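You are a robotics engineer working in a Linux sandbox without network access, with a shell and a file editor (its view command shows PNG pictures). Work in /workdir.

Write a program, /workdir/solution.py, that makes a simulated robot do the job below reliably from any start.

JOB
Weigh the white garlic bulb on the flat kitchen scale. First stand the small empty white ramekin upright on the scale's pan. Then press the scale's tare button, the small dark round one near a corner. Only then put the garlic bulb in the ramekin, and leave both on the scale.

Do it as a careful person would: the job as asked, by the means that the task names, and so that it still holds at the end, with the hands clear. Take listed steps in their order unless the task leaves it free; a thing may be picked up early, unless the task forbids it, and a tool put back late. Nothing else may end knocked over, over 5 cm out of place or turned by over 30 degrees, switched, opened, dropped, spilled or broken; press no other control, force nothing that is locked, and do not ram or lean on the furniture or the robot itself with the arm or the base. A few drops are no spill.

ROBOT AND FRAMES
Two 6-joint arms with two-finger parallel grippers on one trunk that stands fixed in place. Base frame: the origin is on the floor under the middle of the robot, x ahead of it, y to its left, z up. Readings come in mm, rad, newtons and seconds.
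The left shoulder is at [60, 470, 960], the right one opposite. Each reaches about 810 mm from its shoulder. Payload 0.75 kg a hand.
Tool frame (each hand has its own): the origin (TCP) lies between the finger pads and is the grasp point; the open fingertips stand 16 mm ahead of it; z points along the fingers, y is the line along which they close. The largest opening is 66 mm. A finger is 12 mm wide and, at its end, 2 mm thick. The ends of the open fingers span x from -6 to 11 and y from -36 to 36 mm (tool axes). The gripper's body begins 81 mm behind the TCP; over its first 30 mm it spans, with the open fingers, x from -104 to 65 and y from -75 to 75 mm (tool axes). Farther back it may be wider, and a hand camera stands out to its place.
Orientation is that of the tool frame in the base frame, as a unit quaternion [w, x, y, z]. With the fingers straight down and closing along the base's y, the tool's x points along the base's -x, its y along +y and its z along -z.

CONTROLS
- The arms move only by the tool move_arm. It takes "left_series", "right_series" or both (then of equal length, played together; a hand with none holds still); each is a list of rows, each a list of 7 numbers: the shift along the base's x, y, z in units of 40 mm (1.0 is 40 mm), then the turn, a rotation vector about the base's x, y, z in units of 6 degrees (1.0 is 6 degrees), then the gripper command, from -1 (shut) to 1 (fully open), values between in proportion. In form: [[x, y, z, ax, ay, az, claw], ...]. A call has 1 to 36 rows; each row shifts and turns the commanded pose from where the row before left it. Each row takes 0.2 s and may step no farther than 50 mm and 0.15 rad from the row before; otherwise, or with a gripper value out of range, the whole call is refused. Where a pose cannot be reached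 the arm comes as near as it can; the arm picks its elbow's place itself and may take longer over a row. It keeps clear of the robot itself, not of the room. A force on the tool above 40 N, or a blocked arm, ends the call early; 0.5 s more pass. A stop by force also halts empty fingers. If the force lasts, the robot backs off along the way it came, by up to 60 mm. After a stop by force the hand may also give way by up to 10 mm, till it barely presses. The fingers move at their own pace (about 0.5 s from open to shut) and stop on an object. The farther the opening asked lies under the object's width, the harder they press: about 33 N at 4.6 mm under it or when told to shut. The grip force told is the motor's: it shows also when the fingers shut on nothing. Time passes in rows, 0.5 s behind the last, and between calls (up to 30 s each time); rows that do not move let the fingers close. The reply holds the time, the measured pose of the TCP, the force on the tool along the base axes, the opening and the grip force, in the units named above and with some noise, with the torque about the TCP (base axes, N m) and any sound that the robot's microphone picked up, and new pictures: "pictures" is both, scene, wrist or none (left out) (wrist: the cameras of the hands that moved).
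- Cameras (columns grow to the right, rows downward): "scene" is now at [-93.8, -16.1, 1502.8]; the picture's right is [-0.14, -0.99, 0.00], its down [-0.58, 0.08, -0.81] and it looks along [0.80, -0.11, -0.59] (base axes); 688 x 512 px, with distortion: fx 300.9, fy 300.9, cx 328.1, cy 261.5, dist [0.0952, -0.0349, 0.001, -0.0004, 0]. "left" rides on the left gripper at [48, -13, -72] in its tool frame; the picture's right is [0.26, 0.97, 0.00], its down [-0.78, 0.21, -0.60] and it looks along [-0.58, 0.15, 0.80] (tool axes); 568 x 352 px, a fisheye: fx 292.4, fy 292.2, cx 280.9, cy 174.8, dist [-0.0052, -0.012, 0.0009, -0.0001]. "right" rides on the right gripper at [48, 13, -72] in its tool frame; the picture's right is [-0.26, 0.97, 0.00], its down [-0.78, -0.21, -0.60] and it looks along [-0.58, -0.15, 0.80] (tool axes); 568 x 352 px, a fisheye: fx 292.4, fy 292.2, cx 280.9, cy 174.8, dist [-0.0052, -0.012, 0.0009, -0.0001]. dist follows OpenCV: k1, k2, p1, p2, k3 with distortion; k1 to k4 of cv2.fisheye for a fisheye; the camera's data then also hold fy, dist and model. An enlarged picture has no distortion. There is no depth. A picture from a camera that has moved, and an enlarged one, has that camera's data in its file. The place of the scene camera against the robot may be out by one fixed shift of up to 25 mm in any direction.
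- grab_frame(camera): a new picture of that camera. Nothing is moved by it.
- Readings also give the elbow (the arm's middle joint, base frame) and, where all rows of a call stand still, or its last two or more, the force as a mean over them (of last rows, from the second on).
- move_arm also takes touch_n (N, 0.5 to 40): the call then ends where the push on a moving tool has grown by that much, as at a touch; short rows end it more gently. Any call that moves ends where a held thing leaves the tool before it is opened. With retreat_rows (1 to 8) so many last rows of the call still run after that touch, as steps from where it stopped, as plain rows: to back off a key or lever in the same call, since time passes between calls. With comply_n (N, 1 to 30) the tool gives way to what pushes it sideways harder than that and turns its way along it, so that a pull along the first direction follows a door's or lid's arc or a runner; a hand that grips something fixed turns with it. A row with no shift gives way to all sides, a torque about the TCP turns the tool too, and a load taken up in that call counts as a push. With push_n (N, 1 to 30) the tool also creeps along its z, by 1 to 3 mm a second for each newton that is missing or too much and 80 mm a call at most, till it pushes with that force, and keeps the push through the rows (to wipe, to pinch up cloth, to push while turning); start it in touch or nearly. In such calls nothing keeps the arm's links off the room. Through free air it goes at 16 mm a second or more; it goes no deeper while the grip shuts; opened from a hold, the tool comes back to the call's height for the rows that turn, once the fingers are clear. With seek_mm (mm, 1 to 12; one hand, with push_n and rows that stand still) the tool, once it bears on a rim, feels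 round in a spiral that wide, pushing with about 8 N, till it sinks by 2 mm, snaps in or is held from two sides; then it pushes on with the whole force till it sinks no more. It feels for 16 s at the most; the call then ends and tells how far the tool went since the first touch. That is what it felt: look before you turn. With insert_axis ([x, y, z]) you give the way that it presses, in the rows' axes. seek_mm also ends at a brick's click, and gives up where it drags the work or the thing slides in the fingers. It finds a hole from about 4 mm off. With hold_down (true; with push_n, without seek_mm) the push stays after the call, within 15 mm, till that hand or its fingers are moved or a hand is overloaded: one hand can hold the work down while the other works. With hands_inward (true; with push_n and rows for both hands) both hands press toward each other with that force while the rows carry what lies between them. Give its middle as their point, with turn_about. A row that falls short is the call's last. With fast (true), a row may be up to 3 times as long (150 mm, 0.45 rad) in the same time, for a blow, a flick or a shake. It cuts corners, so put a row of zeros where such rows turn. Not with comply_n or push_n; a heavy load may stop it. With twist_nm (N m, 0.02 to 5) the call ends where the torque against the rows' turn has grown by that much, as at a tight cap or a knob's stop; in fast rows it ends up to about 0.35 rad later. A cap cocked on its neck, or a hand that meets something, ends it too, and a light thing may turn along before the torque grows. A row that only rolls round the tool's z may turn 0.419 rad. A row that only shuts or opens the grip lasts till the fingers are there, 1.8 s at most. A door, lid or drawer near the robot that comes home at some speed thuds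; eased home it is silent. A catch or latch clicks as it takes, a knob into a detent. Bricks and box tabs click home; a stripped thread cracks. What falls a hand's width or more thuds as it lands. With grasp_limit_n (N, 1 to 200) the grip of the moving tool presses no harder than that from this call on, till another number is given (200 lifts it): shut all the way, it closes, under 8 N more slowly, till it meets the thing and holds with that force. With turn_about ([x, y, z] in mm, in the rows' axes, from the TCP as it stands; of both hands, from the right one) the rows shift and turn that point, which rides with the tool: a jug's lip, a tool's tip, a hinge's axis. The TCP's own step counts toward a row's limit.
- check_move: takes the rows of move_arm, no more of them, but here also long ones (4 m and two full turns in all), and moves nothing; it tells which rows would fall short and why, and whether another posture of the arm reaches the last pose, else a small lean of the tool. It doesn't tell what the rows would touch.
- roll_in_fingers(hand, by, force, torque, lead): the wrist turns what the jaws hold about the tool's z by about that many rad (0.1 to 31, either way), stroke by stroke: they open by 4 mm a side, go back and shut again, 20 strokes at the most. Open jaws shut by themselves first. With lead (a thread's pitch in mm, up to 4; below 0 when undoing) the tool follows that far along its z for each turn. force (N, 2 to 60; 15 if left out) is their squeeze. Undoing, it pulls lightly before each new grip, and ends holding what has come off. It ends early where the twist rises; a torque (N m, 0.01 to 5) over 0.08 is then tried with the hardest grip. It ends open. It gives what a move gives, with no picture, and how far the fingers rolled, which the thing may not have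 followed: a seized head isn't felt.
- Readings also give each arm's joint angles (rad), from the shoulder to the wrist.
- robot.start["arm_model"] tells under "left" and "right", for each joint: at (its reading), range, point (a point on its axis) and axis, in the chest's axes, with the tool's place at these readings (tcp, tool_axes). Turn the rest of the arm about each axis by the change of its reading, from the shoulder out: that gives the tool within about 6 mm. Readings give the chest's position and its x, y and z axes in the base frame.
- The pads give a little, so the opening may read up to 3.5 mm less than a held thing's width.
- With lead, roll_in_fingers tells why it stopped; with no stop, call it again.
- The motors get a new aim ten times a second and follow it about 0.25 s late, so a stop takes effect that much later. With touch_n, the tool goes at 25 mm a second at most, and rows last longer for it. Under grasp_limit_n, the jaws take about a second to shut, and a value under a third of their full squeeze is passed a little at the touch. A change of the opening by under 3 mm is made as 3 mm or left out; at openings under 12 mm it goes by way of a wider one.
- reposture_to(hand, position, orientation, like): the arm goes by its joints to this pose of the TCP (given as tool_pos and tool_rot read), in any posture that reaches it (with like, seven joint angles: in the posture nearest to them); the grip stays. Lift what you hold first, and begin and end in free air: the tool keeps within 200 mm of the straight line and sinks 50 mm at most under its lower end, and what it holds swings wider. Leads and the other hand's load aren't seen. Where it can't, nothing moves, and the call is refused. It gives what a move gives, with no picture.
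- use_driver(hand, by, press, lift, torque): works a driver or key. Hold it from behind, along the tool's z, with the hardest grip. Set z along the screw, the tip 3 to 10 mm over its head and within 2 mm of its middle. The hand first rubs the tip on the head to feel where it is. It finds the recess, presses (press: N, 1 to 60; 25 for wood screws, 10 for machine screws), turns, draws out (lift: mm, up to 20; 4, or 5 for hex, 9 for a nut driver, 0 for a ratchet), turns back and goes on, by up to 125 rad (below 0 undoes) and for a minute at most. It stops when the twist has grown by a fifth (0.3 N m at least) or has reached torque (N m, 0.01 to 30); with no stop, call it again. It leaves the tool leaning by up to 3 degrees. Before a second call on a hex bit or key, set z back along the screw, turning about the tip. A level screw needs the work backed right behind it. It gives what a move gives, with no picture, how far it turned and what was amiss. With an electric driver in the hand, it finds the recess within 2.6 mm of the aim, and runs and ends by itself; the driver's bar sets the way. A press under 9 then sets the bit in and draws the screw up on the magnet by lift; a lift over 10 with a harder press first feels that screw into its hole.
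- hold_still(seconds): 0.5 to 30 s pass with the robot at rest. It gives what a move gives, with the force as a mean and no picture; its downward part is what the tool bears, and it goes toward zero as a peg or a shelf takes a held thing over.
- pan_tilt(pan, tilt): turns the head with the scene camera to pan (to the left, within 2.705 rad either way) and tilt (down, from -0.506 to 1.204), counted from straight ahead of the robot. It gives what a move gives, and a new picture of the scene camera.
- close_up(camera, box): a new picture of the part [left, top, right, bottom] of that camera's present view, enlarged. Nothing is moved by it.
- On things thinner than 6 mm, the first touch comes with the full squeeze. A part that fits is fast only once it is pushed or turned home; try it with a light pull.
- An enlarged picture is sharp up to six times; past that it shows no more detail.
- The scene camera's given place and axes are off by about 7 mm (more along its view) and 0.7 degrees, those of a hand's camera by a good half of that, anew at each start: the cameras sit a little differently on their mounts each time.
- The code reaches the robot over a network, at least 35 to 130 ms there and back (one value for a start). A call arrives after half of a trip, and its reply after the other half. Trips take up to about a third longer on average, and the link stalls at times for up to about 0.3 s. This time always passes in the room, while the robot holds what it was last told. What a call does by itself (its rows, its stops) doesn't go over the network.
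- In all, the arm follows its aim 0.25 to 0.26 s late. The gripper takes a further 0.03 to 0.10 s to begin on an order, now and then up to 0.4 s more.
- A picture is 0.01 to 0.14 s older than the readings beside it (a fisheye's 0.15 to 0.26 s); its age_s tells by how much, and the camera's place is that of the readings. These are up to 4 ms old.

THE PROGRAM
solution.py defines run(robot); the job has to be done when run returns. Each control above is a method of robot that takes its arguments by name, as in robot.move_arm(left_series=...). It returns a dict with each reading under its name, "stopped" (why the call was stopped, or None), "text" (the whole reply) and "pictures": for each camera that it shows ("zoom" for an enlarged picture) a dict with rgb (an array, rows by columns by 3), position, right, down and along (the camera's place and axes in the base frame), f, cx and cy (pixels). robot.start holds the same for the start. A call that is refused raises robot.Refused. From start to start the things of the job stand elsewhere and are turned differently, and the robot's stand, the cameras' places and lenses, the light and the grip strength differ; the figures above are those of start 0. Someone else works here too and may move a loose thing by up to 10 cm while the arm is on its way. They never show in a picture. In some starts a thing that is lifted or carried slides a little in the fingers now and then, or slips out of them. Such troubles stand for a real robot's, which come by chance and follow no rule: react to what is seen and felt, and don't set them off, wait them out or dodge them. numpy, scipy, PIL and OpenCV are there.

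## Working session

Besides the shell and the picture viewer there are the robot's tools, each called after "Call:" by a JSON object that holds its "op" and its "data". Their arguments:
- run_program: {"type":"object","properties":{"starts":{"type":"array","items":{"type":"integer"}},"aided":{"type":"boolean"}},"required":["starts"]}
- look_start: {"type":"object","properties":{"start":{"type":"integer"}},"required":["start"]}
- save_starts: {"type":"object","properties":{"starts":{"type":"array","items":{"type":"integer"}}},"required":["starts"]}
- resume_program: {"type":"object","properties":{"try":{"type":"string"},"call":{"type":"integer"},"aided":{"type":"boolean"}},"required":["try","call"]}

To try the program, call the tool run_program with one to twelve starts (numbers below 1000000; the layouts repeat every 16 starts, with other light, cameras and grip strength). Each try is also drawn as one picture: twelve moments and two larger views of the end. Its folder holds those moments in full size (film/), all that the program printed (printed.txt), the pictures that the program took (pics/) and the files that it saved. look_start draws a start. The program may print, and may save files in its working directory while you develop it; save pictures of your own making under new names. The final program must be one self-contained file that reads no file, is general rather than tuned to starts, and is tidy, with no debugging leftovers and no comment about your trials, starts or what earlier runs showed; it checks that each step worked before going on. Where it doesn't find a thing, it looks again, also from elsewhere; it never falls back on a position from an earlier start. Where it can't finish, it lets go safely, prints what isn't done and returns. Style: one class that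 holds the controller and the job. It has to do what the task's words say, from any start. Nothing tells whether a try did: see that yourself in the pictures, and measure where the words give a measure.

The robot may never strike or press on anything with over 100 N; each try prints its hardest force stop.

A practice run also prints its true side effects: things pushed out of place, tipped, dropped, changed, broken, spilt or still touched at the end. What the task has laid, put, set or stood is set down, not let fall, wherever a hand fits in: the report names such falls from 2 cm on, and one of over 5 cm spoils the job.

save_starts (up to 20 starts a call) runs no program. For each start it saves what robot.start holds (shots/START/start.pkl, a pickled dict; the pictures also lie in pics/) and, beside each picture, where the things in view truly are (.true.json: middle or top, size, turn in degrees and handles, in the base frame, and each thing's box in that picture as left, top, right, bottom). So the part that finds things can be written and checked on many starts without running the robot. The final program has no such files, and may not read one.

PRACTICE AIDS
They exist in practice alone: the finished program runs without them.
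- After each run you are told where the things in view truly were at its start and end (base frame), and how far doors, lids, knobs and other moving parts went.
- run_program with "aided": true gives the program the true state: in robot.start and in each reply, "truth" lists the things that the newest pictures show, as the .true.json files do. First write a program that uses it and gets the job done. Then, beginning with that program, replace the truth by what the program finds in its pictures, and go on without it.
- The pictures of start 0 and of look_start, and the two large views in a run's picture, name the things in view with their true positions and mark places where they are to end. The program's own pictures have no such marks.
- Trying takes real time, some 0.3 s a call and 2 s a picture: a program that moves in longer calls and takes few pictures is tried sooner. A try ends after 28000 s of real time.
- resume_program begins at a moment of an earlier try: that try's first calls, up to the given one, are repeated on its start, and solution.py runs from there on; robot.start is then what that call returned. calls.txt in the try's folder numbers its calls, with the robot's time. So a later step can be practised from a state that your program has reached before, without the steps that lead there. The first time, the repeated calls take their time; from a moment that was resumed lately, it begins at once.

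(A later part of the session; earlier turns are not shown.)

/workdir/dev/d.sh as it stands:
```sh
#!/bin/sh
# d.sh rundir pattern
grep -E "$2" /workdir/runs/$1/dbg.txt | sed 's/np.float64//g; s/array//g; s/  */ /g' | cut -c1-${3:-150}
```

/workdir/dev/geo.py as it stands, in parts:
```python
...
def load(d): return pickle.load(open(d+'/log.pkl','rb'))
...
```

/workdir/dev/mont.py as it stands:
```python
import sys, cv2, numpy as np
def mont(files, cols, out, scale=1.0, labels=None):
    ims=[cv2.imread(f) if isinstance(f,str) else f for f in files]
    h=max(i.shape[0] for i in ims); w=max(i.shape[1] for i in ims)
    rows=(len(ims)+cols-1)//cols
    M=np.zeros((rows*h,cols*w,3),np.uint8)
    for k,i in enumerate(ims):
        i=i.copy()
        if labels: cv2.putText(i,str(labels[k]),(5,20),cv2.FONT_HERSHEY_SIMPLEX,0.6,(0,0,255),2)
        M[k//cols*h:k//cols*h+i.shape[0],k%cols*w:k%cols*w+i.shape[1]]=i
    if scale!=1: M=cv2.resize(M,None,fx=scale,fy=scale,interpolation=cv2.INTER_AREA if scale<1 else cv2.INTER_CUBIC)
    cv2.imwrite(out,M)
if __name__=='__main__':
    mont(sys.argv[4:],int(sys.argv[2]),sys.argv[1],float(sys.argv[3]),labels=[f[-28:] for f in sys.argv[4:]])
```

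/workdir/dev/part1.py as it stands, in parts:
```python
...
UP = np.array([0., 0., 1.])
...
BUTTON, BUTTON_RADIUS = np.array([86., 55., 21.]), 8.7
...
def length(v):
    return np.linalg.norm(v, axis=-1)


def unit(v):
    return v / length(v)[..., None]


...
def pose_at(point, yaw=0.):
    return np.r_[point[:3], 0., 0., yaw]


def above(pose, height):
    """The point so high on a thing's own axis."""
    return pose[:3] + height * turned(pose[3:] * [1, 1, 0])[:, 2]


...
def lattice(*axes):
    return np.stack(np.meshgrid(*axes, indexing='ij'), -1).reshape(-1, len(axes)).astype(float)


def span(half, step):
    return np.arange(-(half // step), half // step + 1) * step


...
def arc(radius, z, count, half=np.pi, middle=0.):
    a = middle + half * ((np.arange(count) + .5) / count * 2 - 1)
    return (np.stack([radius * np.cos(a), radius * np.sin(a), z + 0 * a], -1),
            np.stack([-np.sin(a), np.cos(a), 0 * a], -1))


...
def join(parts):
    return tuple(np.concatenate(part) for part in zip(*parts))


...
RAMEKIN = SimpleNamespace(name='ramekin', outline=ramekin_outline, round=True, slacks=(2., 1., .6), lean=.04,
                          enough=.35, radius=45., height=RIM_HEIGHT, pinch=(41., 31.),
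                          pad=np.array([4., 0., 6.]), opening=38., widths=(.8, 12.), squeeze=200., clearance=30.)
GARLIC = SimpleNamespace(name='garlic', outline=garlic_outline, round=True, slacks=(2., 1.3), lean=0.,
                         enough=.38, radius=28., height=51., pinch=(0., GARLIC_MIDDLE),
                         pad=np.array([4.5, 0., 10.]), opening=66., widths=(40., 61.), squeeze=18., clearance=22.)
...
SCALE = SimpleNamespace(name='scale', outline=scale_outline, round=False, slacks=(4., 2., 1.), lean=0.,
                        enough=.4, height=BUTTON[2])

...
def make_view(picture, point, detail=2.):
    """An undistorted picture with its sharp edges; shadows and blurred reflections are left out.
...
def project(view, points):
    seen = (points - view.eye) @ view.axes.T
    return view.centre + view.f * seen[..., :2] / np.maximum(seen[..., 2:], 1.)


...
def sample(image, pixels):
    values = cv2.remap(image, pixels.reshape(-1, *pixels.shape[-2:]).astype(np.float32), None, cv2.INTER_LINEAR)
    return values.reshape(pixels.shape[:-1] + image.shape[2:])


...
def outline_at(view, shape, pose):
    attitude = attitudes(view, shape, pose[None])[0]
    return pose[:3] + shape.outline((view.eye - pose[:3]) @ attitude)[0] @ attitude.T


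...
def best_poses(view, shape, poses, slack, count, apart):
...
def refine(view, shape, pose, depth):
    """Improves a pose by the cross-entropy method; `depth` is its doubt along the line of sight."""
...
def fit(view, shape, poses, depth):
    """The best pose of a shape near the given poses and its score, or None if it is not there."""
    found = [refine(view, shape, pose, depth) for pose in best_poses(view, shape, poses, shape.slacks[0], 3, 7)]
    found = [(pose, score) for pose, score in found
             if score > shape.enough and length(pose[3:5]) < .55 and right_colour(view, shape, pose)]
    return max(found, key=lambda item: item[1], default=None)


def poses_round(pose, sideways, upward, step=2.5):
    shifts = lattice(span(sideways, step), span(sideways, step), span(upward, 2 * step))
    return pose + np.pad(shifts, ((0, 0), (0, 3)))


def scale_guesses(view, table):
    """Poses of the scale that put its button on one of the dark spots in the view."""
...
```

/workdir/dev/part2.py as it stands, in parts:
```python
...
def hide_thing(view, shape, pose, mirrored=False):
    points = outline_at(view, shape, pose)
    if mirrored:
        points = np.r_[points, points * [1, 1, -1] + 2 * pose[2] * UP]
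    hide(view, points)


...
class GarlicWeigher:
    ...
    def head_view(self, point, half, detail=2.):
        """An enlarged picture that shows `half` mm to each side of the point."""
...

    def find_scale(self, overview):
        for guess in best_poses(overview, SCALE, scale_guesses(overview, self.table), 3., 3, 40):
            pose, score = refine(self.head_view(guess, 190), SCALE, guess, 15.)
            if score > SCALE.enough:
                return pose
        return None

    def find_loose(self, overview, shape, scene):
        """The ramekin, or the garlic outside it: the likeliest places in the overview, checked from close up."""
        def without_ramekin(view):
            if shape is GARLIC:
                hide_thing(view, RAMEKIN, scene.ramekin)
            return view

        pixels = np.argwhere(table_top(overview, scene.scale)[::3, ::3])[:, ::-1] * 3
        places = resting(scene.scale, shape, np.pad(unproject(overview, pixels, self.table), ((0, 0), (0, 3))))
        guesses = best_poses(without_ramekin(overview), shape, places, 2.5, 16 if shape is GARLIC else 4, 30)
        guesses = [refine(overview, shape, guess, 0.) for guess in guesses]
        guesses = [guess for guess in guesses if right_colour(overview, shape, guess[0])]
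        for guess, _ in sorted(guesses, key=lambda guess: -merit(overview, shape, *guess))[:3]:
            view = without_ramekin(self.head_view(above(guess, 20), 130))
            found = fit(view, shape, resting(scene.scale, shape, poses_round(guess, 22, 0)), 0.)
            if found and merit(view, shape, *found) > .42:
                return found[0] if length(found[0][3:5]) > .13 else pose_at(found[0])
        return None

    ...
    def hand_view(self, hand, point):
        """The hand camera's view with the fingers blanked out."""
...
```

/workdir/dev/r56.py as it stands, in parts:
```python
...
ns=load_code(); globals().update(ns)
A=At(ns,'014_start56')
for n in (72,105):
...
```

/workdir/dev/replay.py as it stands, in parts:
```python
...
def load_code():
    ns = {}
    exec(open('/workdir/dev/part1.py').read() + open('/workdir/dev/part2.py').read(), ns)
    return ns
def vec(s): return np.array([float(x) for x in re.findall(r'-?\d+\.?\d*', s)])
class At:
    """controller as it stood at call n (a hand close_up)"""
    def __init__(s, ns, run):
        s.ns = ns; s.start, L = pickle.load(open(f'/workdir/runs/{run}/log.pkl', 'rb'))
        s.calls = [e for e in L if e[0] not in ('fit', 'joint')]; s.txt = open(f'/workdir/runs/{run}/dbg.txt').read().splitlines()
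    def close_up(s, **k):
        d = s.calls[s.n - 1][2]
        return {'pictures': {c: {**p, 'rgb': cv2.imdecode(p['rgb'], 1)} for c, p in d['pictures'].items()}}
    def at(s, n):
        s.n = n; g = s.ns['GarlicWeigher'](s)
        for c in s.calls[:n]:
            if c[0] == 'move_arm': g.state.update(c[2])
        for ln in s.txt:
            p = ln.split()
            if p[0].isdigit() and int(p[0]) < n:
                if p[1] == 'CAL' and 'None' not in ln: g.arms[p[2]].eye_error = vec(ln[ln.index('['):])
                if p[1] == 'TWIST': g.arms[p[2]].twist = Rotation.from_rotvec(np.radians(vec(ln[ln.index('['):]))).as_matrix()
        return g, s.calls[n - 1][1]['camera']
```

```bash
cd /workdir; dev/d.sh 016_start59 'SURVEY|PRESSED|PICKED|HOVER|LETGO|TWIST|CAL|NONE|TRUTH|PLAN tare|tare|ink' 140 | head -50
```

```text
6 ink 28.0
8 SURVEY t 4.8 [479.6 116.5 901.9] [423.3 -49.3 901.9] [0. 0.] [ 421.2 -169. 901.9] False 1695
10 CAL left [-3.3 -1.1 2.5]
12 TWIST left [-1.2 1.5 0.5]
13 HOVER shift [-12.9 3.3 3.1]
22 PICKED [-12.3 1.5 2.2] 4.8 28.1
27 PRESSED 4.0 z 959.7 moved [ -0.1 -0.2 -11. ] F [-0.5, 0.5, 9.4] t 33.7
28 TRUTH at release [('r', [445.0, 124.0, 942.0], 1), ('g', [413.0, -165.0, 926.0], 0)]
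34 ink 48.5
36 SURVEY t 39.9 [479.1 116.3 902.3] [454.2 121.8 920.3] [0. 0.] [ 420.9 -168.8 902.3] False 1707
36 PLAN tare button [([565.1, 171.3, 923.3])] ('left', (4.4), 1, [(-31, 20)])
39 fit tare button hand [553.2 173.9 921.7] d[-11.8 2.6 -1.7] lean[ 0. -0.] 1.00
39 HOVER shift [-11.8 2.6 -1.7]
41 fit tare button hand [553. 173. 920.5] d[-0.3 -0.9 -1.2] lean[-0. -0.] 1.00
43 fit tare button hand [553.7 173.3 919.4] d[ 0.8 0.3 -1.1] lean[-0. 0.] 1.00
45 fit tare button hand [554.9 173.8 919.2] d[ 1.2 0.5 -0.2] lean[0. 0.] 1.00
48 PRESSED 5.0 z 939.6 moved [ 4.1 -1.7 -6. ] F [4.8, -2.6, 13.8] t 54.4
53 ink 38.5
56 SURVEY t 59.0 [479.4 116.4 901.8] [532.1 122.1 919.8] [0. 0.] [ 421.5 -168.9 901.8] False 1706
59 TWIST left [-6.6 8.4 1.9]
60 HOVER shift [-22.5 16. -23.3]
69 PICKED [-16.6 7.5 -10.1] 5.4 28.2
75 PRESSED 4.0 z 948.6 moved [ 1.3 0.3 -11.7] F [-2.2, 1.1, 7.7] t 81.9
76 TRUTH at release [('r', [484.0, 132.0, 943.0], 3), ('g', [413.0, -165.0, 926.0], 0)]
82 ink 38.5
84 SURVEY t 87.9 [479. 116.1 902.3] [494.9 126.8 920.3] [0. 0.] [ 420.9 -168.8 902.3] False 1726
84 PLAN tare button [([392.9, 61.2, 923.3])] ('left', (0.4), 1, [(-51, 10)])
87 fit tare button hand NONE
87 LETGO RuntimeError: the left hand does not see the tare button
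89 TRUTH at release [('r', [485.0, 130.0, 941.0], 0), ('g', [413.0, -165.0, 926.0], 0)]
95 ink 56.0
96 fit ramekin head NONE
97 fit ramekin head NONE
98 fit ramekin head NONE
103 fit garlic head NONE
113 SURVEY t 101.0 [ 631. -483.1 894.5] [527.8 130.6 894.5] [0. 0.] [ 427.2 -171.3 894.5] False 4118
113 LETGO RuntimeError: no hand can bring the ramekin to its place
116 ink 38.5
118 SURVEY t 101.0 [478.7 116.2 902.6] [494.3 126.8 920.6] [0. 0.] [ 420.5 -168.9 902.6] False 1560
118 PLAN tare button [([392.8, 61.1, 923.6])] ('left', (0.4), 1, [(-51, 10)])
121 fit tare button hand NONE
121 LETGO RuntimeError: the left hand does not see the tare button
123 TRUTH at release [('r', [485.0, 130.0, 941.0], 0), ('g', [413.0, -165.0, 926.0], 0)]
131 ink 0.0
133 SURVEY t 127.1 [478.6 116.2 902.7] [494.2 126.7 920.7] [0. 0.] [ 420.4 -168.8 902.7] False 1653
136 TWIST left [-0.3 2.1 0.8]
137 HOVER shift [-15.4 2.2 -7. ]
146 PICKED [-14. 1. -6.8] 4.8 27.6
151 PRESSED 4.0 z 949.6 moved [ 1.1 0.7 -11.7] F [11.7, -7.7, 8.8] t 149.5
152 TRUTH at release [('r', [445.0, 125.0, 941.0], 0), ('g', [413.0, -165.0, 926.0], 0)]
```

```bash
cd /workdir; awk '($1>=50 && $1<=60) || ($1>=78 && $1<=84)' runs/016_start59/dbg.txt | grep -v ' mv ' | sed 's/np.float64//g; s/array//g; s/  */ /g' | cut -c1-130; python3 dev/vf.py 3 .7 016_start59:33,51,52,53,54,59
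```

```text
53 ink 38.5
54 fit ramekin head [532.1 122.1 919.8] d[0.8 0.3 0. ] lean[ 0. -1.1] 0.76
55 fit garlic head [1089.1 -155.1 901.8] d[-5.1 -0.7 0. ] lean[0. 0.] 0.41
56 fit garlic head [ 421.5 -168.9 901.8] d[-0.4 -0.3 -0. ] lean[0. 0.] 0.73
56 SURVEY t 59.0 [479.4 116.4 901.8] [532.1 122.1 919.8] [0. 0.] [ 421.5 -168.9 901.8] False 1706
56 PLAN ramekin [([532.1, 122.1, 919.8]), ([502.4, 116.4, 919.8])] ('left', (6.9), 1, [(-21, 15), (-24, 15)])
58 fingers 38.0 38.1
59 fit ramekin hand [522.6 114.7 902.3] d[ -9.5 -7.4 -17.5] lean[-7.7 -4.3] 0.60
59 TWIST left [-6.6 8.4 1.9]
60 fit ramekin head [531.8 122.2 919.8] d[-0.3 0.1 0. ] lean[ 0.4 -0.9] 0.71
60 HOVER shift [-22.5 16. -23.3]
82 ink 38.5
83 fit ramekin head [494.9 126.8 920.3] d[ 3.1 1.3 -0. ] lean[-0.2 -1.3] 0.72
84 fit garlic head [ 420.9 -168.8 902.3] d[-0.5 -0.1 0. ] lean[-0. 0.] 0.73
84 SURVEY t 87.9 [479. 116.1 902.3] [494.9 126.8 920.3] [0. 0.] [ 420.9 -168.8 902.3] False 1726
84 PLAN tare button [([392.9, 61.2, 923.3])] ('left', (0.4), 1, [(-51, 10)])
```

View /workdir/dev/m1.png

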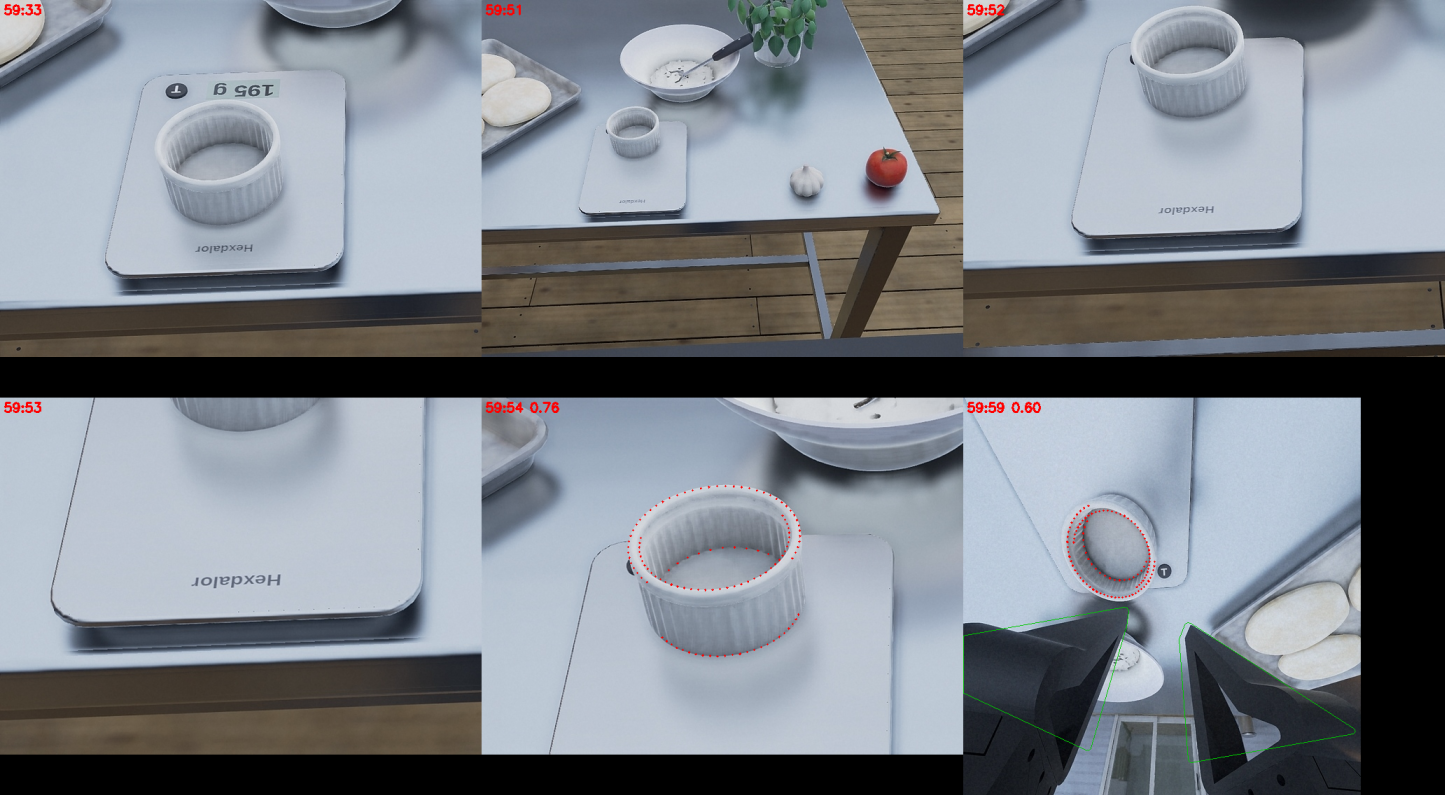

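```bash
cd /workdir; for s in 57 60; do awk '/test drop/{f=1} f' runs/016_start$s/dbg.txt | grep -E 'SURVEY|PLAN|PICKED|HOVER|LETGO|fit|TRUTH|fingers' | sed 's/np.float64//g; s/array//g; s/  */ /g' | cut -c1-140 | head -24; echo; done
```

```text
152 LETGO RuntimeError: test drop at 0.77 entering True
154 TRUTH at release [('r', [441.0, 125.0, 941.0], 0), ('g', [403.0, -9.0, 918.0], 128)]
155 fingers 16.0 16.0
161 fit ramekin head [448.6 125.6 914.5] d[ 2.9 2.3 -0. ] lean[ 0.3 -1.2] 0.69
162 fit garlic head [1087.2 -142.9 896.5] d[ 1.7 -2.6 0. ] lean[-0. -0.] 0.40
163 fit garlic head NONE
164 fit garlic head [411.2 -9.4 896.5] d[ 3.7 -1.1 -0. ] lean[ 0. -0.] 0.47
164 SURVEY t 176.4 [477.2 121. 896.5] [448.6 125.6 914.5] [0. 0.] [411.2 -9.4 896.5] False 1601
164 PLAN garlic [([411.2, -9.4, 896.5]), ([448.6, 125.6, 921.8])] ('left', (34.5), 1, [(-99, 25), (-42, 15)])
164 PLAN garlic [([411.2, -9.4, 896.5]), ([430. , -30. , 896.5])] ('right', (18.3), 1, [(38, 15), (80, 15)])
164 PLAN garlic [([430. , -30. , 896.5]), ([448.6, 125.6, 921.8])] ('left', (29.3), 1, [(-54, 25), (-42, 15)])
164 PLAN garlic [([411.2, -9.4, 896.5]), ([440. , -40. , 896.5])] ('right', (17.6), 1, [(38, 15), (79, 15)])
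164 PLAN garlic [([440. , -40. , 896.5]), ([448.6, 125.6, 921.8])] ('left', (29.3), 1, [(-53, 30), (-42, 15)])
164 PLAN garlic [([411.2, -9.4, 896.5]), ([450. , -40. , 896.5])] ('right', (17.5), 1, [(38, 15), (33, 15)])
164 PLAN garlic [([450. , -40. , 896.5]), ([448.6, 125.6, 921.8])] ('left', (20.6), 1, [(-53, 30), (-42, 15)])
164 PLAN garlic [([411.2, -9.4, 896.5]), ([460. , -30. , 896.5])] ('right', (22.5), 1, [(38, 20), (48, 20)])
164 PLAN garlic [([460. , -30. , 896.5]), ([448.6, 125.6, 921.8])] ('left', (18.8), 1, [(-51, 30), (-42, 15)])
164 PLAN garlic [([411.2, -9.4, 896.5]), ([440. , -60. , 896.5])] ('right', (14.6), 1, [(38, 15), (62, 15)])
164 PLAN garlic [([440. , -60. , 896.5]), ([448.6, 125.6, 921.8])] ('left', (27.2), 1, [(-69, 35), (-42, 15)])
164 PLAN garlic [([411.2, -9.4, 896.5]), ([470. , -20. , 896.5])] ('right', (24.1), 1, [(38, 20), (48, 20)])
164 PLAN garlic [([470. , -20. , 896.5]), ([448.6, 125.6, 921.8])] ('left', (32.0), 1, [(-35, 30), (-42, 15)])
166 fingers 66.0 65.5
167 fit garlic hand [394.6 -48.6 874.7] d[-16.6 -39.2 -21.8] lean[0. 0.] 0.45
168 fit garlic head [410.8 -9. 896.5] d[-0.4 0.4 0. ] lean[-0. -0.] 0.43

78 LETGO RuntimeError: test drop at 0.73 entering True
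80 TRUTH at release [('r', [446.0, 78.0, 941.0], 0), ('g', [421.0, -40.0, 931.0], 50)]
81 fingers 16.0 16.0
87 fit ramekin head [462.9 61.9 908.3] d[ 2.3 1.3 -0. ] lean[-0.2 -1.2] 0.73
88 fit garlic head NONE
89 fit garlic head [449.2 -51.8 890.3] d[-0.5 -0.9 -0. ] lean[ 0. -0.] 0.43
90 fit garlic head [744.8 -62.4 890.3] d[-2.6 2.1 0. ] lean[0. 0.] 0.40
93 fit garlic head [455.2 -49.2 890.3] d[ 0.2 -0.3 0. ] lean[-0. -0.] 0.42
94 fit garlic head NONE
95 fit garlic head [753.3 -59.1 890.3] d[-2.7 5. -0. ] lean[-0. -0.] 0.45
98 fit garlic head [ 184.9 -181.5 890.3] d[-0.7 0.3 -0. ] lean[-0. -0.] 0.50
99 fit garlic head [ 240.7 -236. 890.3] d[-0.4 0.1 -0. ] lean[-0. -0.] 0.53
100 fit garlic head [439.6 -53.4 890.3] d[-1.2 -0.7 -0. ] lean[-0. -0.] 0.44
103 fit garlic head NONE
104 fit garlic head [451.6 -52.1 890.3] d[-0.4 -0.7 0. ] lean[ 0. -0.] 0.43
105 fit garlic head [747.1 -63.2 890.3] d[-0.1 1.5 0. ] lean[-0. -0.] 0.45
110 fit garlic head [447.4 -51.7 890.3] d[-1.1 -1.2 -0. ] lean[-0. -0.] 0.43
111 fit garlic head [741.4 -62.1 890.3] d[-4.5 2.5 -0. ] lean[-0. 0.] 0.39
112 fit garlic head NONE
115 fit garlic head [455.3 -49.1 890.3] d[ 0.8 -0.3 0. ] lean[ 0. -0.] 0.42
116 fit garlic head [753.5 -59.6 890.3] d[-3.1 4.9 0. ] lean[0. 0.] 0.44
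117 fit garlic head NONE
120 fit garlic head [ 184.4 -181.7 890.3] d[-1.7 -0.2 -0. ] lean[-0. -0.] 0.50
121 fit garlic head [440.5 -53.3 890.3] d[-0.8 -1. 0. ] lean[-0. 0.] 0.44
```

```bash
cd /workdir; awk '$1>=167 && $1<=200' runs/016_start57/dbg.txt | grep -E 'SURVEY|PICKED|HOVER|LETGO|fit|TRUTH|fingers' | sed 's/np.float64//g; s/array//g; s/  */ /g' | cut -c1-120 | head -20; python3 dev/vf.py 4 .6 016_start57:164,167,170,172,174,187 016_start60:89,84
```

```text
167 fit garlic hand [394.6 -48.6 874.7] d[-16.6 -39.2 -21.8] lean[0. 0.] 0.45
168 fit garlic head [410.8 -9. 896.5] d[-0.4 0.4 0. ] lean[-0. -0.] 0.43
168 HOVER shift [-16.2 -39.6 -21.8]
170 fit garlic hand [398.1 -44. 883.1] d[3.5 4.6 8.4] lean[0. 0.] 0.44
172 fit garlic hand [398.4 -43. 888.1] d[0.4 1. 5. ] lean[0. 0.] 0.49
174 fit garlic hand [397.3 -39.2 894.6] d[-1.2 3.8 6.5] lean[0. 0.] 0.61
176 fingers 0.0 0.0
177 LETGO RuntimeError: the garlic is not properly in the fingers
179 TRUTH at release [('r', [441.0, 125.0, 941.0], 0), ('g', [405.0, 14.0, 918.0], 128)]
180 fingers 16.0 16.0
186 fit ramekin head [448.8 125.9 914.3] d[ 2.6 3.7 -0. ] lean[ 0.4 -1.2] 0.69
187 fit garlic head [1088. -143.1 896.3] d[ 2. -3.2 0. ] lean[ 0. -0.] 0.40
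188 fit garlic head NONE
189 fit garlic head [416.8 9.8 896.3] d[ 0.7 -0.2 -0. ] lean[-0. 0.] 0.49
192 fit garlic head [413. 7.2 896.3] d[ 5.9 -1.3 -0. ] lean[-0. -0.] 0.47
193 fit garlic head [727.6 5.2 896.3] d[-2.8 1.2 0. ] lean[-0. -0.] 0.42
194 fit garlic head [728. 5.3 896.3] d[-16.3 23.5 0. ] lean[-0. -0.] 0.41
197 fit garlic head [ 241.5 -299.7 896.3] d[-0.2 -0.7 -0. ] lean[-0. -0.] 0.47
198 fit garlic head [ 184.8 -266.4 896.3] d[-0.4 -0.4 -0. ] lean[ 0. -0.] 0.45
199 fit garlic head NONE
```

View /workdir/dev/m1.png

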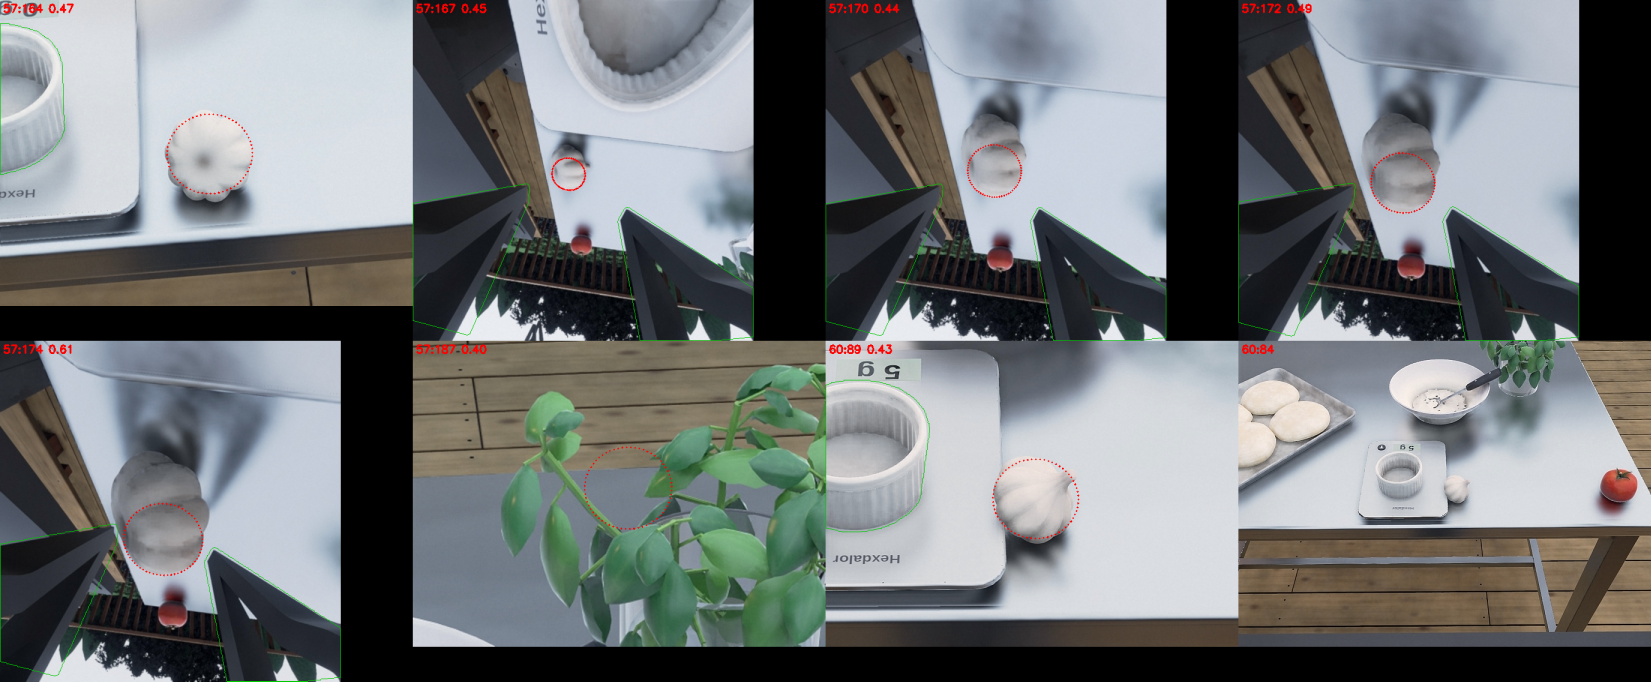

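```bash
cd /workdir; cat > dev/r59.py <<'E'
import sys, glob; sys.path.insert(0,'/workdir/dev')
from replay import *
ns=load_code(); globals().update(ns)
def pic(A,n):
    A.n=n; return A.close_up()['pictures']['zoom']
for run in ['016_start59','014_start56','014_start49','016_start61','013_start44','014_start53']:
    A=At(ns,run); prev=None; out=[]
    for ln in A.txt:
        p=ln.split()
        if p[0].isdigit() and p[1]=='SURVEY' and prev is None: prev=pose_at(vec(ln[ln.index('['):])[:3])
    for ln in A.txt:
        p=ln.split()
        if p[0].isdigit() and p[1]=='ink':
            n=int(p[0]); k=n-1
            while A.calls[k-2][0]=='close_up': k-=1
            ov=make_view(pic(A,k),np.r_[450,-30,prev[2]]); 
            near=prev+lattice(span(110,5),span(110,5),[0],[0],[0],span(.5,.07))
            g=best_poses(ov,SCALE,near,3.,1,40)[0]
            pose,s=refine(make_view(pic(A,k+1),g),SCALE,g,15.)
            out.append(f'{k}:{(g-prev)[[0,1]].round()}{length((pose-prev)[:3]):.0f}/{s:.2f}'.replace(' ',''))
    print(run,' '.join(out))
E
time python3 dev/r59.py
```

```text
016_start59 4:[0.0.]1/0.87 32:[0.0.]1/0.88 51:[0.0.]0/0.57 80:[0.0.]9/0.57 93:[0.0.]11/0.00 114:[0.0.]11/0.59 127:[0.0.]8/0.57 156:[0.0.]2/0.89 175:[0.0.]2/0.89 205:[0.0.]4/0.88 233:[0.0.]1/0.88 273:[0.0.]3/0.87
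014_start56 4:[0.0.]1/0.92 32:[0.5.]5/0.90 51:[0.5.]5/0.91 84:[0.5.]5/0.90 118:[0.5.]5/0.89 151:[0.5.]5/0.91 184:[0.5.]5/0.90 218:[0.5.]5/0.91
014_start49 4:[0.0.]0/0.92 33:[0.0.]0/0.91 53:[0.0.]0/0.92 82:[0.0.]1/0.91 147:[0.0.]0/0.91
016_start61 4:[0.0.]0/0.90 21:[0.0.]2/0.90 49:[0.0.]0/0.91 76:[0.0.]0/0.89 96:[0.0.]1/0.90 123:[0.0.]0/0.89 152:[0.0.]1/0.88 196:[0.0.]0/0.89
013_start44 4:[0.0.]0/0.81 33:[0.0.]1/0.80 53:[0.0.]1/0.81 90:[0.0.]1/0.80
014_start53 4:[0.0.]0/0.93 32:[0.0.]1/0.93 53:[0.0.]1/0.93 94:[0.0.]1/0.93
real	0m17.848s
user	0m18.025s
sys	0m0.928s
```

```bash
cd /workdir; python3 - <<'E'
import glob,re,numpy as np
vec=lambda s: np.array([float(x) for x in re.findall(r'-?\d+\.?\d*', s)])
R=[]
for d in sorted(glob.glob('runs/01[3-6]_start*')):
    L=[l for l in open(d+'/dbg.txt') if re.search('fit ramekin hand|TWIST|PICKED|LETGO',l)]
    for i,l in enumerate(L):
        if 'TWIST' in l and i+3<len(L) and all('fit' in x and 'NONE' not in x for x in L[i+1:i+4]):
            le=lambda x: vec(x[x.index('lean'):])
            a=le(L[i-1]); b=[le(x) for x in L[i+1:i+4]]
            z=[vec(x[x.index('['):])[2] for x in [L[i-1]]+L[i+1:i+4]]
            R.append((np.hypot(*a[:2]),np.hypot(*np.mean(b,0)[:2]),np.hypot(*(a+np.mean(b,0))[:2]),a[2],z[0]-z[3],d[7:8]+d[-2:]))
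for r in sorted(R,key=lambda r:-r[1])[:10]: print('first %.1f  residual %.1f  raw-close %.1f score %.2f dz %.0f %s'%r)
print(len(R),np.mean([r[:3] for r in R],0))
E
```

```text
first 8.8  residual 5.5  raw-close 4.1 score 0.60 dz -7 659
first 9.0  residual 4.7  raw-close 4.9 score 0.57 dz -4 659
first 2.6  residual 4.2  raw-close 6.0 score 0.73 dz 13 449
first 1.6  residual 3.8  raw-close 4.3 score 0.67 dz 5 346
first 7.4  residual 3.5  raw-close 5.4 score 0.67 dz -8 658
first 3.6  residual 3.2  raw-close 6.2 score 0.54 dz 2 342
first 4.1  residual 3.2  raw-close 2.3 score 0.71 dz -2 347
first 0.9  residual 3.0  raw-close 2.9 score 0.63 dz 4 343
first 4.2  residual 2.6  raw-close 1.6 score 0.52 dz -2 454
first 2.1  residual 2.5  raw-close 4.3 score 0.50 dz 6 341
32 [2.96272152 2.02085555 2.95005928]
```

```bash
cd /workdir; python3 - <<'E'
q=open('dev/part2.py').read()
old=q[q.index("    def find_scale("):q.index("    def find_loose(")]
new='''    def find_scale(self, overview):
        """It is sought first near where it was last seen, since the ramekin may by now hide its button."""
        guesses = best_poses(overview, SCALE, scale_guesses(overview, self.table), 3., 3, 40)
        if self.scene is not None:
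            near = self.scene.scale + lattice(span(110, 5), span(110, 5), [0], [0], [0], span(.5, .07))
            guesses = best_poses(overview, SCALE, near, 3., 1, 40) + guesses
        for guess in guesses:
            pose, score = refine(self.head_view(guess, 190), SCALE, guess, 15.)
            if score > SCALE.enough:
                return pose
        return None

'''
q=q.replace(old,new); open('dev/part2.py','w').write(q)
p=open('dev/part1.py').read()
p=p.replace("enough=.4, height=BUTTON[2])","enough=.47, height=BUTTON[2])"); open('dev/part1.py','w').write(p)
import pickle
st,L=pickle.load(open('runs/016_start57/log.pkl','rb'))
calls=[e for e in L if e[0] not in('fit','joint')]
print([t for t in calls[173][2]['truth'] if 'garlic' in t['name']])
E
for s in 56 58 59 61; do awk '/test drop/{f=1} f' runs/016_start$s/dbg.txt | grep -E 'PICKED|HOVER|LETGO|fit garlic|TRUTH' | sed 's/np.float64//g; s/array//g; s/  */ /g; s/lean\[[^]]*\]//; s/\.0\b//g' | cut -c1-100 | head -18; echo; done
```

```text
[{'name': 'garlic bulb', 'centre': [403.0, -9.0, 918.0], 'size': [56.0, 56.0, 51.0], 'yaw': 103.0, 'tilt': 128, 'foot_top_z': [872.0, 964.0]}]
75 LETGO RuntimeError: test drop at 0.67 entering True
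77 TRUTH at release [('r', [446, 62, 941], 0), ('g', [466, -51, 926], 0)]
85 fit garlic head [482.4 -54.8 883.9] d[-1. -0.2 -0. ]  0.76
88 fit garlic hand [465.5 -55.5 906.6] d[-16.9 -0.6 22.7]  0.69
89 fit garlic head [481.9 -54.8 883.9] d[-0.4 0. -0. ]  0.74
89 HOVER shift [-16.4 -0.7 22.7]
91 fit garlic hand [465.3 -52.3 904.4] d[-0.2 3.2 -2.2]  0.69
93 fit garlic hand [467.1 -53.1 901.4] d[ 1.8 -0.7 -3. ]  0.70
95 fit garlic hand [467.4 -52.9 900.1] d[ 0.3 0.2 -1.3]  0.65
98 PICKED [-14.5 2. 16.2] 55.1 16.1
110 TRUTH at release [('r', [447, 63, 941], 0), ('g', [444, 57, 972], 18)]
129 fit garlic head [390.5 7.4 902.2] d[-1.2 0.4 -0. ]  0.47
130 fit garlic head [739.5 -49.4 884.2] d[-5.6 3.5 0. ]  0.39
131 fit garlic head NONE
132 fit garlic head [464.3 57.6 909.5] d[ 8.9 4.3 -0. ]  0.71

75 LETGO RuntimeError: test drop at 0.84 entering False
77 LETGO RuntimeError: test drop at 0.84 entering False
79 TRUTH at release [('r', [440, 122, 941], 0), ('g', [421, -37, 926], 0)]
87 fit garlic head [428.2 -22.6 900.1] d[-1. -0.6 -0. ]  0.79
90 fit garlic hand [408.6 -31.2 899.9] d[-19.6 -8.6 -0.2]  0.62
91 fit garlic head [428.2 -22.6 900.1] d[-0. 0.1 -0. ]  0.80
91 HOVER shift [-19.6 -8.6 -0.2]
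93 fit garlic hand [410. -37.5 899.3] d[ 1.5 -6.3 -0.6]  0.56
95 fit garlic hand [412.3 -41.2 899.5] d[ 2.3 -3.8 0.2]  0.51
97 fit garlic hand [412.9 -43. 899.7] d[ 0.6 -1.7 0.3]  0.52
100 PICKED [-15.2 -20.4 -0.4] 53.4 17.2
113 TRUTH at release [('r', [440, 122, 941], 0), ('g', [441, 120, 966], 5)]
128 fit garlic head [1112.7 -117. 900.5] d[27.9 7.4 -0. ]  0.40
129 fit garlic head [384.9 69.5 918.5] d[-0.8 0.1 0. ]  0.41
130 fit garlic head [700.3 301.3 900.5] d[-2.6 -1.5 -0. ]  0.40
131 fit garlic head [443.7 134.7 925.8] d[-1.1 -1.9 0. ]  0.71

199 LETGO RuntimeError: test drop at 0.49 entering False
201 TRUTH at release [('r', [445, 125, 941], 0), ('g', [415, -126, 926], 0)]
209 fit garlic head [ 422.7 -129.8 903.2] d[-0. -0.5 0. ]  0.73
212 fit garlic hand [ 408.1 -130.7 907. ] d[-14.6 -0.9 3.8]  0.85
213 fit garlic head [ 422.4 -129.7 903.2] d[-0.4 0.1 0. ]  0.73
213 HOVER shift [-14.2 -1. 3.8]
215 fit garlic hand [ 409.8 -129.2 900. ] d[ 1.7 1.5 -7. ]  0.77
217 fit garlic hand [ 412. -128.3 898. ] d[ 2.2 0.9 -2. ]  0.69
219 fit garlic hand [ 413.3 -128.3 895.8] d[ 1.4 0. -2.2]  0.74
223 PICKED [-9. 1.4 -7.3] 54.4 15.9
229 TRUTH at release [('r', [445, 125, 941], 0), ('g', [421, -38, 926], 1)]
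237 fit garlic head [428.2 -40.3 903.5] d[-0.5 -0.2 0. ]  0.72
240 fit garlic hand [411.6 -36.9 904.6] d[-16.7 3.4 1.1]  0.53
241 fit garlic head [428. -40.3 903.5] d[-0.3 -0. -0. ]  0.72
241 HOVER shift [-16.4 3.4 1.1]
243 fit garlic hand [413. -39. 899.4] d[ 1.5 -2. -5.3]  0.50
245 fit garlic hand [414.2 -39.8 901. ] d[ 1.2 -0.8 1.6]  0.53
247 fit garlic hand [416.3 -40.4 899. ] d[ 2.1 -0.7 -2. ]  0.56

146 LETGO RuntimeError: test drop at 0.78 entering True
148 TRUTH at release [('r', [442, 120, 941], 0), ('g', [414, -2, 916], 135)]
156 fit garlic head [1069.6 -180.5 894.6] d[-3.1 4.8 -0. ]  0.39
157 fit garlic head [418.5 -19.5 894.6] d[ 0.2 -0.2 0. ]  0.60
160 fit garlic hand [411.8 2.8 913.5] d[-6.6 22.3 19. ]  0.56
161 fit garlic head [415.9 -19.6 894.6] d[-2.6 -0.1 0. ]  0.48
161 HOVER shift [-4.1 22.4 19. ]
163 fit garlic hand [411.3 3.2 911.9] d[-0.5 0.4 -1.7]  0.56
165 fit garlic hand [410.9 3.4 908.5] d[-0.4 0.1 -3.3]  0.51
167 fit garlic hand [408.9 4. 907.8] d[-2. 0.7 -0.8]  0.45
170 PICKED [-6.9 23.6 13.2] 55.1 16.1
184 TRUTH at release [('r', [442, 120, 941], 0), ('g', [447, 116, 945], 144)]
200 fit garlic head [1069.1 -180. 895.1] d[-2.6 5.1 0. ]  0.40
201 fit garlic head NONE
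202 fit garlic head [725.5 -21.6 895.1] d[-2.3 2.7 0. ]  0.45
203 fit garlic head [454.8 97.6 920.4] d[13.5 -1.3 -0. ]  0.77
```

```bash
cd /workdir; cat > dev/r60.py <<'E'
import sys, glob; sys.path.insert(0,'/workdir/dev')
from replay import *
from mont import mont
ns=load_code(); globals().update(ns)
def ball(radius,mid,slacks):
    def outline(eye):
        middle = mid * UP; AX=np.array([radius]*3)
        sight = (eye - middle) / AX
        distance = max(length(sight), 1.1)
        across = unit(np.cross(sight, [0, 1, 0]))
        axes = np.array([across, np.cross(unit(sight), across), unit(sight)])
        points, tangents = arc(np.sqrt(1 - distance ** -2), 1 / distance, 64)
        return middle + points @ axes * AX, unit(tangents @ axes * AX)
    return SimpleNamespace(**{**vars(GARLIC),'outline':outline,'slacks':slacks,'enough':0.})
cases=[('016_start57',(167,170,172,174),[403,-9,900]),('016_start61',(160,163,165,167),[414,-2,900])]
heads=[('016_start57',164,[411,-9,896.5]),('016_start57',189,[413,9,896.3]),('016_start60',89,[445,-52,890.3]),('016_start61',157,[418,-19,894.6])]
As={r:At(ns,r) for r in ('016_start57','016_start60','016_start61')}
V=[]
for r,nn,t in cases:
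    for n in nn:
        g,hand=As[r].at(n); V.append((g.hand_view(hand,np.array(t,float)),pose_at(np.array(t,float)),As[r].close_up()['pictures']['zoom']))
for r,n,t in heads:
    As[r].n=n; p=As[r].close_up()['pictures']['zoom']; V.append((make_view(p,np.array(t,float)),pose_at(np.array(t,float)),p))
for rad,sl in ((24,(3.,2.)),(25.5,(3.,2.)),(27,(3.,2.)),(25.5,(3.,2.6))):
    S=ball(rad,24.,sl); out=[]; ims=[]
    for v,t,p in V:
        f=fit(v,S,poses_round(t,40,0),0.)
        out.append('none' if f is None else f'{(f[0]-t)[:2].round()}{f[1]:.2f}'.replace(' ','').replace('.]',']'))
        im=p['rgb'].copy(); k=p['f']/v.f
        if f:
            for q in project(v,outline_at(v,S,f[0])): cv2.circle(im,(int((q[0]+.5)*k),int((q[1]+.5)*k)),2,(255,0,0),-1)
        c=((project(v,t[:3]+24*UP)+.5)*k).astype(int); im=cv2.copyMakeBorder(im,150,150,150,150,0)[c[1]:c[1]+300,c[0]:c[0]+300]; ims.append(im)
    print(rad,sl,' '.join(out))
    if rad==25.5 and sl[1]==2: mont(ims,4,'/workdir/dev/m1.png',1.,['']*12)
E
python3 dev/r60.py
```

```text
24 (3.0, 2.0) [-5.-1]0.47 [-7.-0]0.58 [-8.1]0.59 [-9.2]0.61 [8.2]0.37 [2.12]0.34 [-6.6]0.35 [-7.8]0.33 [-8.-3]0.40 [0.3]0.42 [-1.3]0.64 [-5.-2]0.69
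25.5 (3.0, 2.0) [-7.-0]0.54 [-9.-1]0.60 [-8.-1]0.59 [-11.1]0.55 [-1.2]0.45 [-1.4]0.46 [-4.6]0.52 [-6.7]0.46 [-6.-1]0.56 [-3.1]0.55 [-2.2]0.69 [-7.-1]0.82
27 (3.0, 2.0) [-8.0]0.59 [-11.-1]0.60 [-10.-2]0.46 [-12.1]0.48 [1.2]0.59 [-0.3]0.58 [-3.5]0.57 [-5.6]0.45 [-8.0]0.68 [-5.0]0.70 [-2.1]0.63 [-8.0]0.85
25.5 (3.0, 2.6) [-7.-0]0.61 [-9.-1]0.68 [-8.-1]0.64 [-10.1]0.62 [-0.1]0.51 [-1.3]0.51 [-3.5]0.56 [-6.7]0.49 [-6.-1]0.62 [-4.1]0.63 [-3.3]0.77 [-7.-1]0.87
```

View /workdir/dev/m1.png

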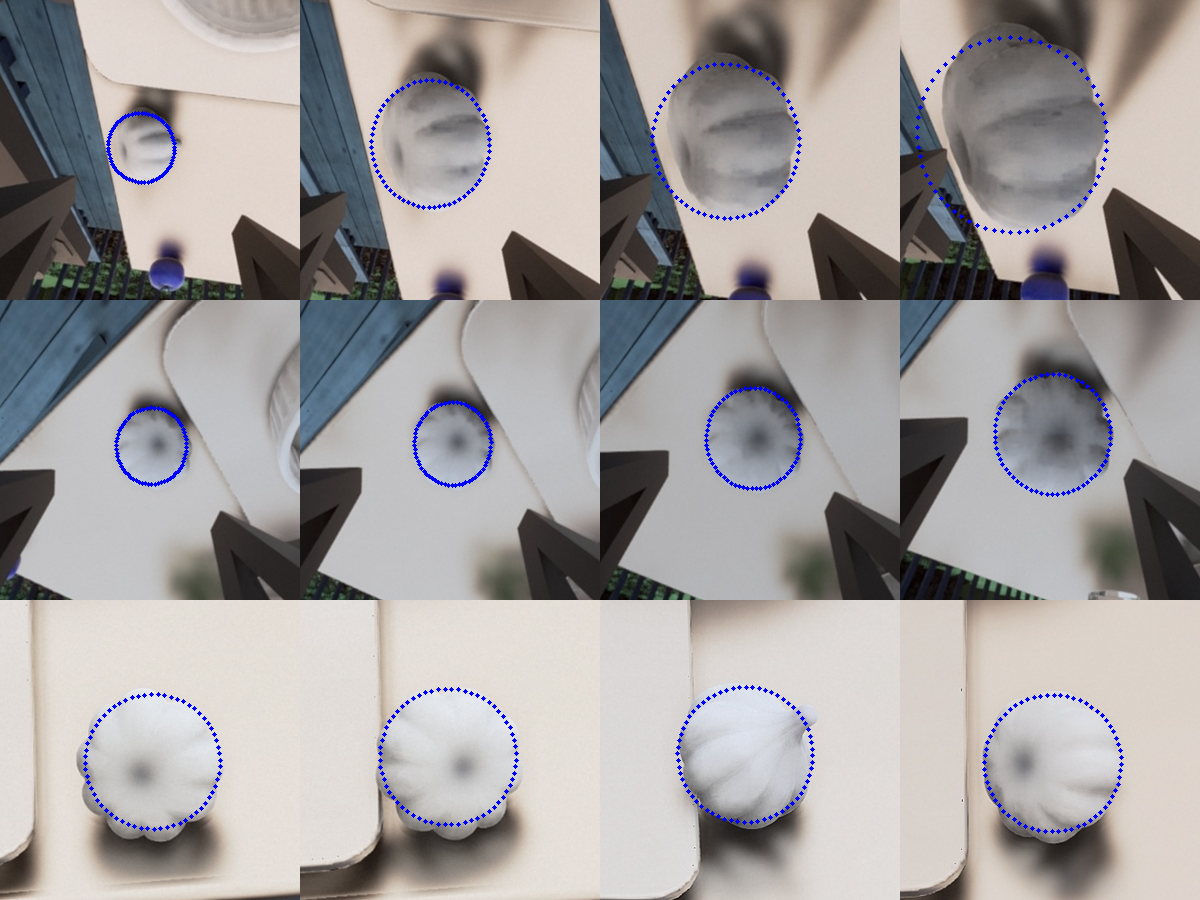

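```bash
cd /workdir; python3 --version; cat > dev/r61.py <<'E'
import sys, glob; sys.path.insert(0,'/workdir/dev')
from replay import *
from multiprocessing import Pool
ns=load_code(); globals().update(ns)
exec(open('/workdir/dev/r60.py').read().split('cases=')[0].split('globals().update(ns)')[1])
B=ball(26.3,24.,(3.,2.2)); G=SimpleNamespace(**{**vars(GARLIC),'enough':0.})
def mer(view,shape,pose,score):
    pixels = project(view, outline_at(view, shape, pose))
    rings = pixels.mean(0) + np.array([.2, .4, .6, .75, 1.25, 1.35, 1.45])[:, None, None] * (pixels - pixels.mean(0))
    dark, light = np.percentile(sample(view.lab[..., 0], rings[:4]), [3, 80])
    return score - sample(length(view.edges), rings[4:]).mean() - .2 * (dark > .93 * light)
def job(d):
    run=d.split('/')[-1]; A=At(ns,run); out=[]; seen=set(); ram=None
    for i,ln in enumerate(A.txt):
        p=ln.split()
        if not p[0].isdigit(): continue
        if p[1:4]==['fit','ramekin','head'] and 'NONE' not in ln: ram=pose_at(vec(ln[ln.index('['):])[:3])
        if p[1:4]==['fit','garlic','head'] and 'NONE' not in ln and ram is not None:
            x=vec(ln[ln.index('['):]); g=pose_at(x[:3]-x[3:6]); key=tuple(np.round(x[:2]/15))
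            if key in seen or length(g[:2]-ram[:2])<30: continue
            seen.add(key); A.n=int(p[0]); r=A.calls[A.n-1][2]
            v=make_view(A.close_up()['pictures']['zoom'],above(g,20)); hide_thing(v,RAMEKIN,ram)
            t=[t for t in r.get('truth',[]) if 'garlic' in t['name'] and length(np.array(t['centre'][:2])-g[:2])<50]
            res=[]
            for S in (G,B):
                f=fit(v,S,poses_round(g,22,0),0.); res+= [0,0] if f is None else [f[1],mer(v,S,*f)]
            out.append((t[0]['tilt'] if t else -1,*res,run[2]+run[-2:],A.n))
    return out
with Pool(2) as P: R=sum(P.map(job,sorted(glob.glob('/workdir/runs/01[346]_start*'))),[])
pickle.dump(R,open('/workdir/dev/r61.pkl','wb'))
np.set_printoptions(precision=2)
for name,sel in (('upright',lambda t:0<=t<10),('false',lambda t:t<0)):
    M=np.array([r[1:5] for r in R if sel(r[0])]); print(name,len(M),'[Gscore Gmerit Bscore Bmerit] pct 0,10,50,90,100'); print(np.percentile(M,[0,10,50,90,100],axis=0).T); print('B-G',np.percentile(M[:,2]-M[:,0],[0,50,90,100]))
for r in R:
    if r[0]>=10 or (r[0]<0 and r[4]>.38): print(r[0],np.array(r[1:5]),r[5:])
E
time python3 dev/r61.py
```

```text
Python 3.13.15
upright 46 [Gscore Gmerit Bscore Bmerit] pct 0,10,50,90,100
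[[0.44 0.67 0.77 0.84 0.85]
 [0.28 0.62 0.69 0.76 0.77]
 [0.52 0.73 0.81 0.89 0.93]
 [0.35 0.68 0.74 0.82 0.85]]
B-G [-0.01  0.05  0.08  0.08]
false 49 [Gscore Gmerit Bscore Bmerit] pct 0,10,50,90,100
[[0.39 0.39 0.43 0.48 0.53]
 [0.04 0.14 0.24 0.34 0.4 ]
 [0.33 0.42 0.49 0.56 0.61]
 [0.06 0.17 0.3  0.4  0.45]]
B-G [-0.09  0.04  0.11  0.14]
-1 [0.48 0.33 0.6  0.45] ('449', 152)
128 [0.51 0.39 0.65 0.56] ('657', 164)
128 [0.52 0.35 0.67 0.56] ('657', 189)
128 [0.52 0.37 0.67 0.54] ('657', 192)
-1 [0.47 0.36 0.52 0.41] ('657', 197)
-1 [0.53 0.38 0.56 0.4 ] ('659', 102)
-1 [0.47 0.34 0.51 0.39] ('659', 107)
-1 [0.48 0.36 0.54 0.43] ('659', 108)
50 [0.47 0.38 0.7  0.62] ('660', 89)
-1 [0.53 0.4  0.58 0.43] ('660', 99)
50 [0.46 0.37 0.71 0.63] ('660', 100)
-1 [0.46 0.35 0.51 0.4 ] ('660', 169)
135 [0.66 0.47 0.87 0.73] ('661', 157)
real	0m11.455s
user	0m20.841s
sys	0m1.088s
```

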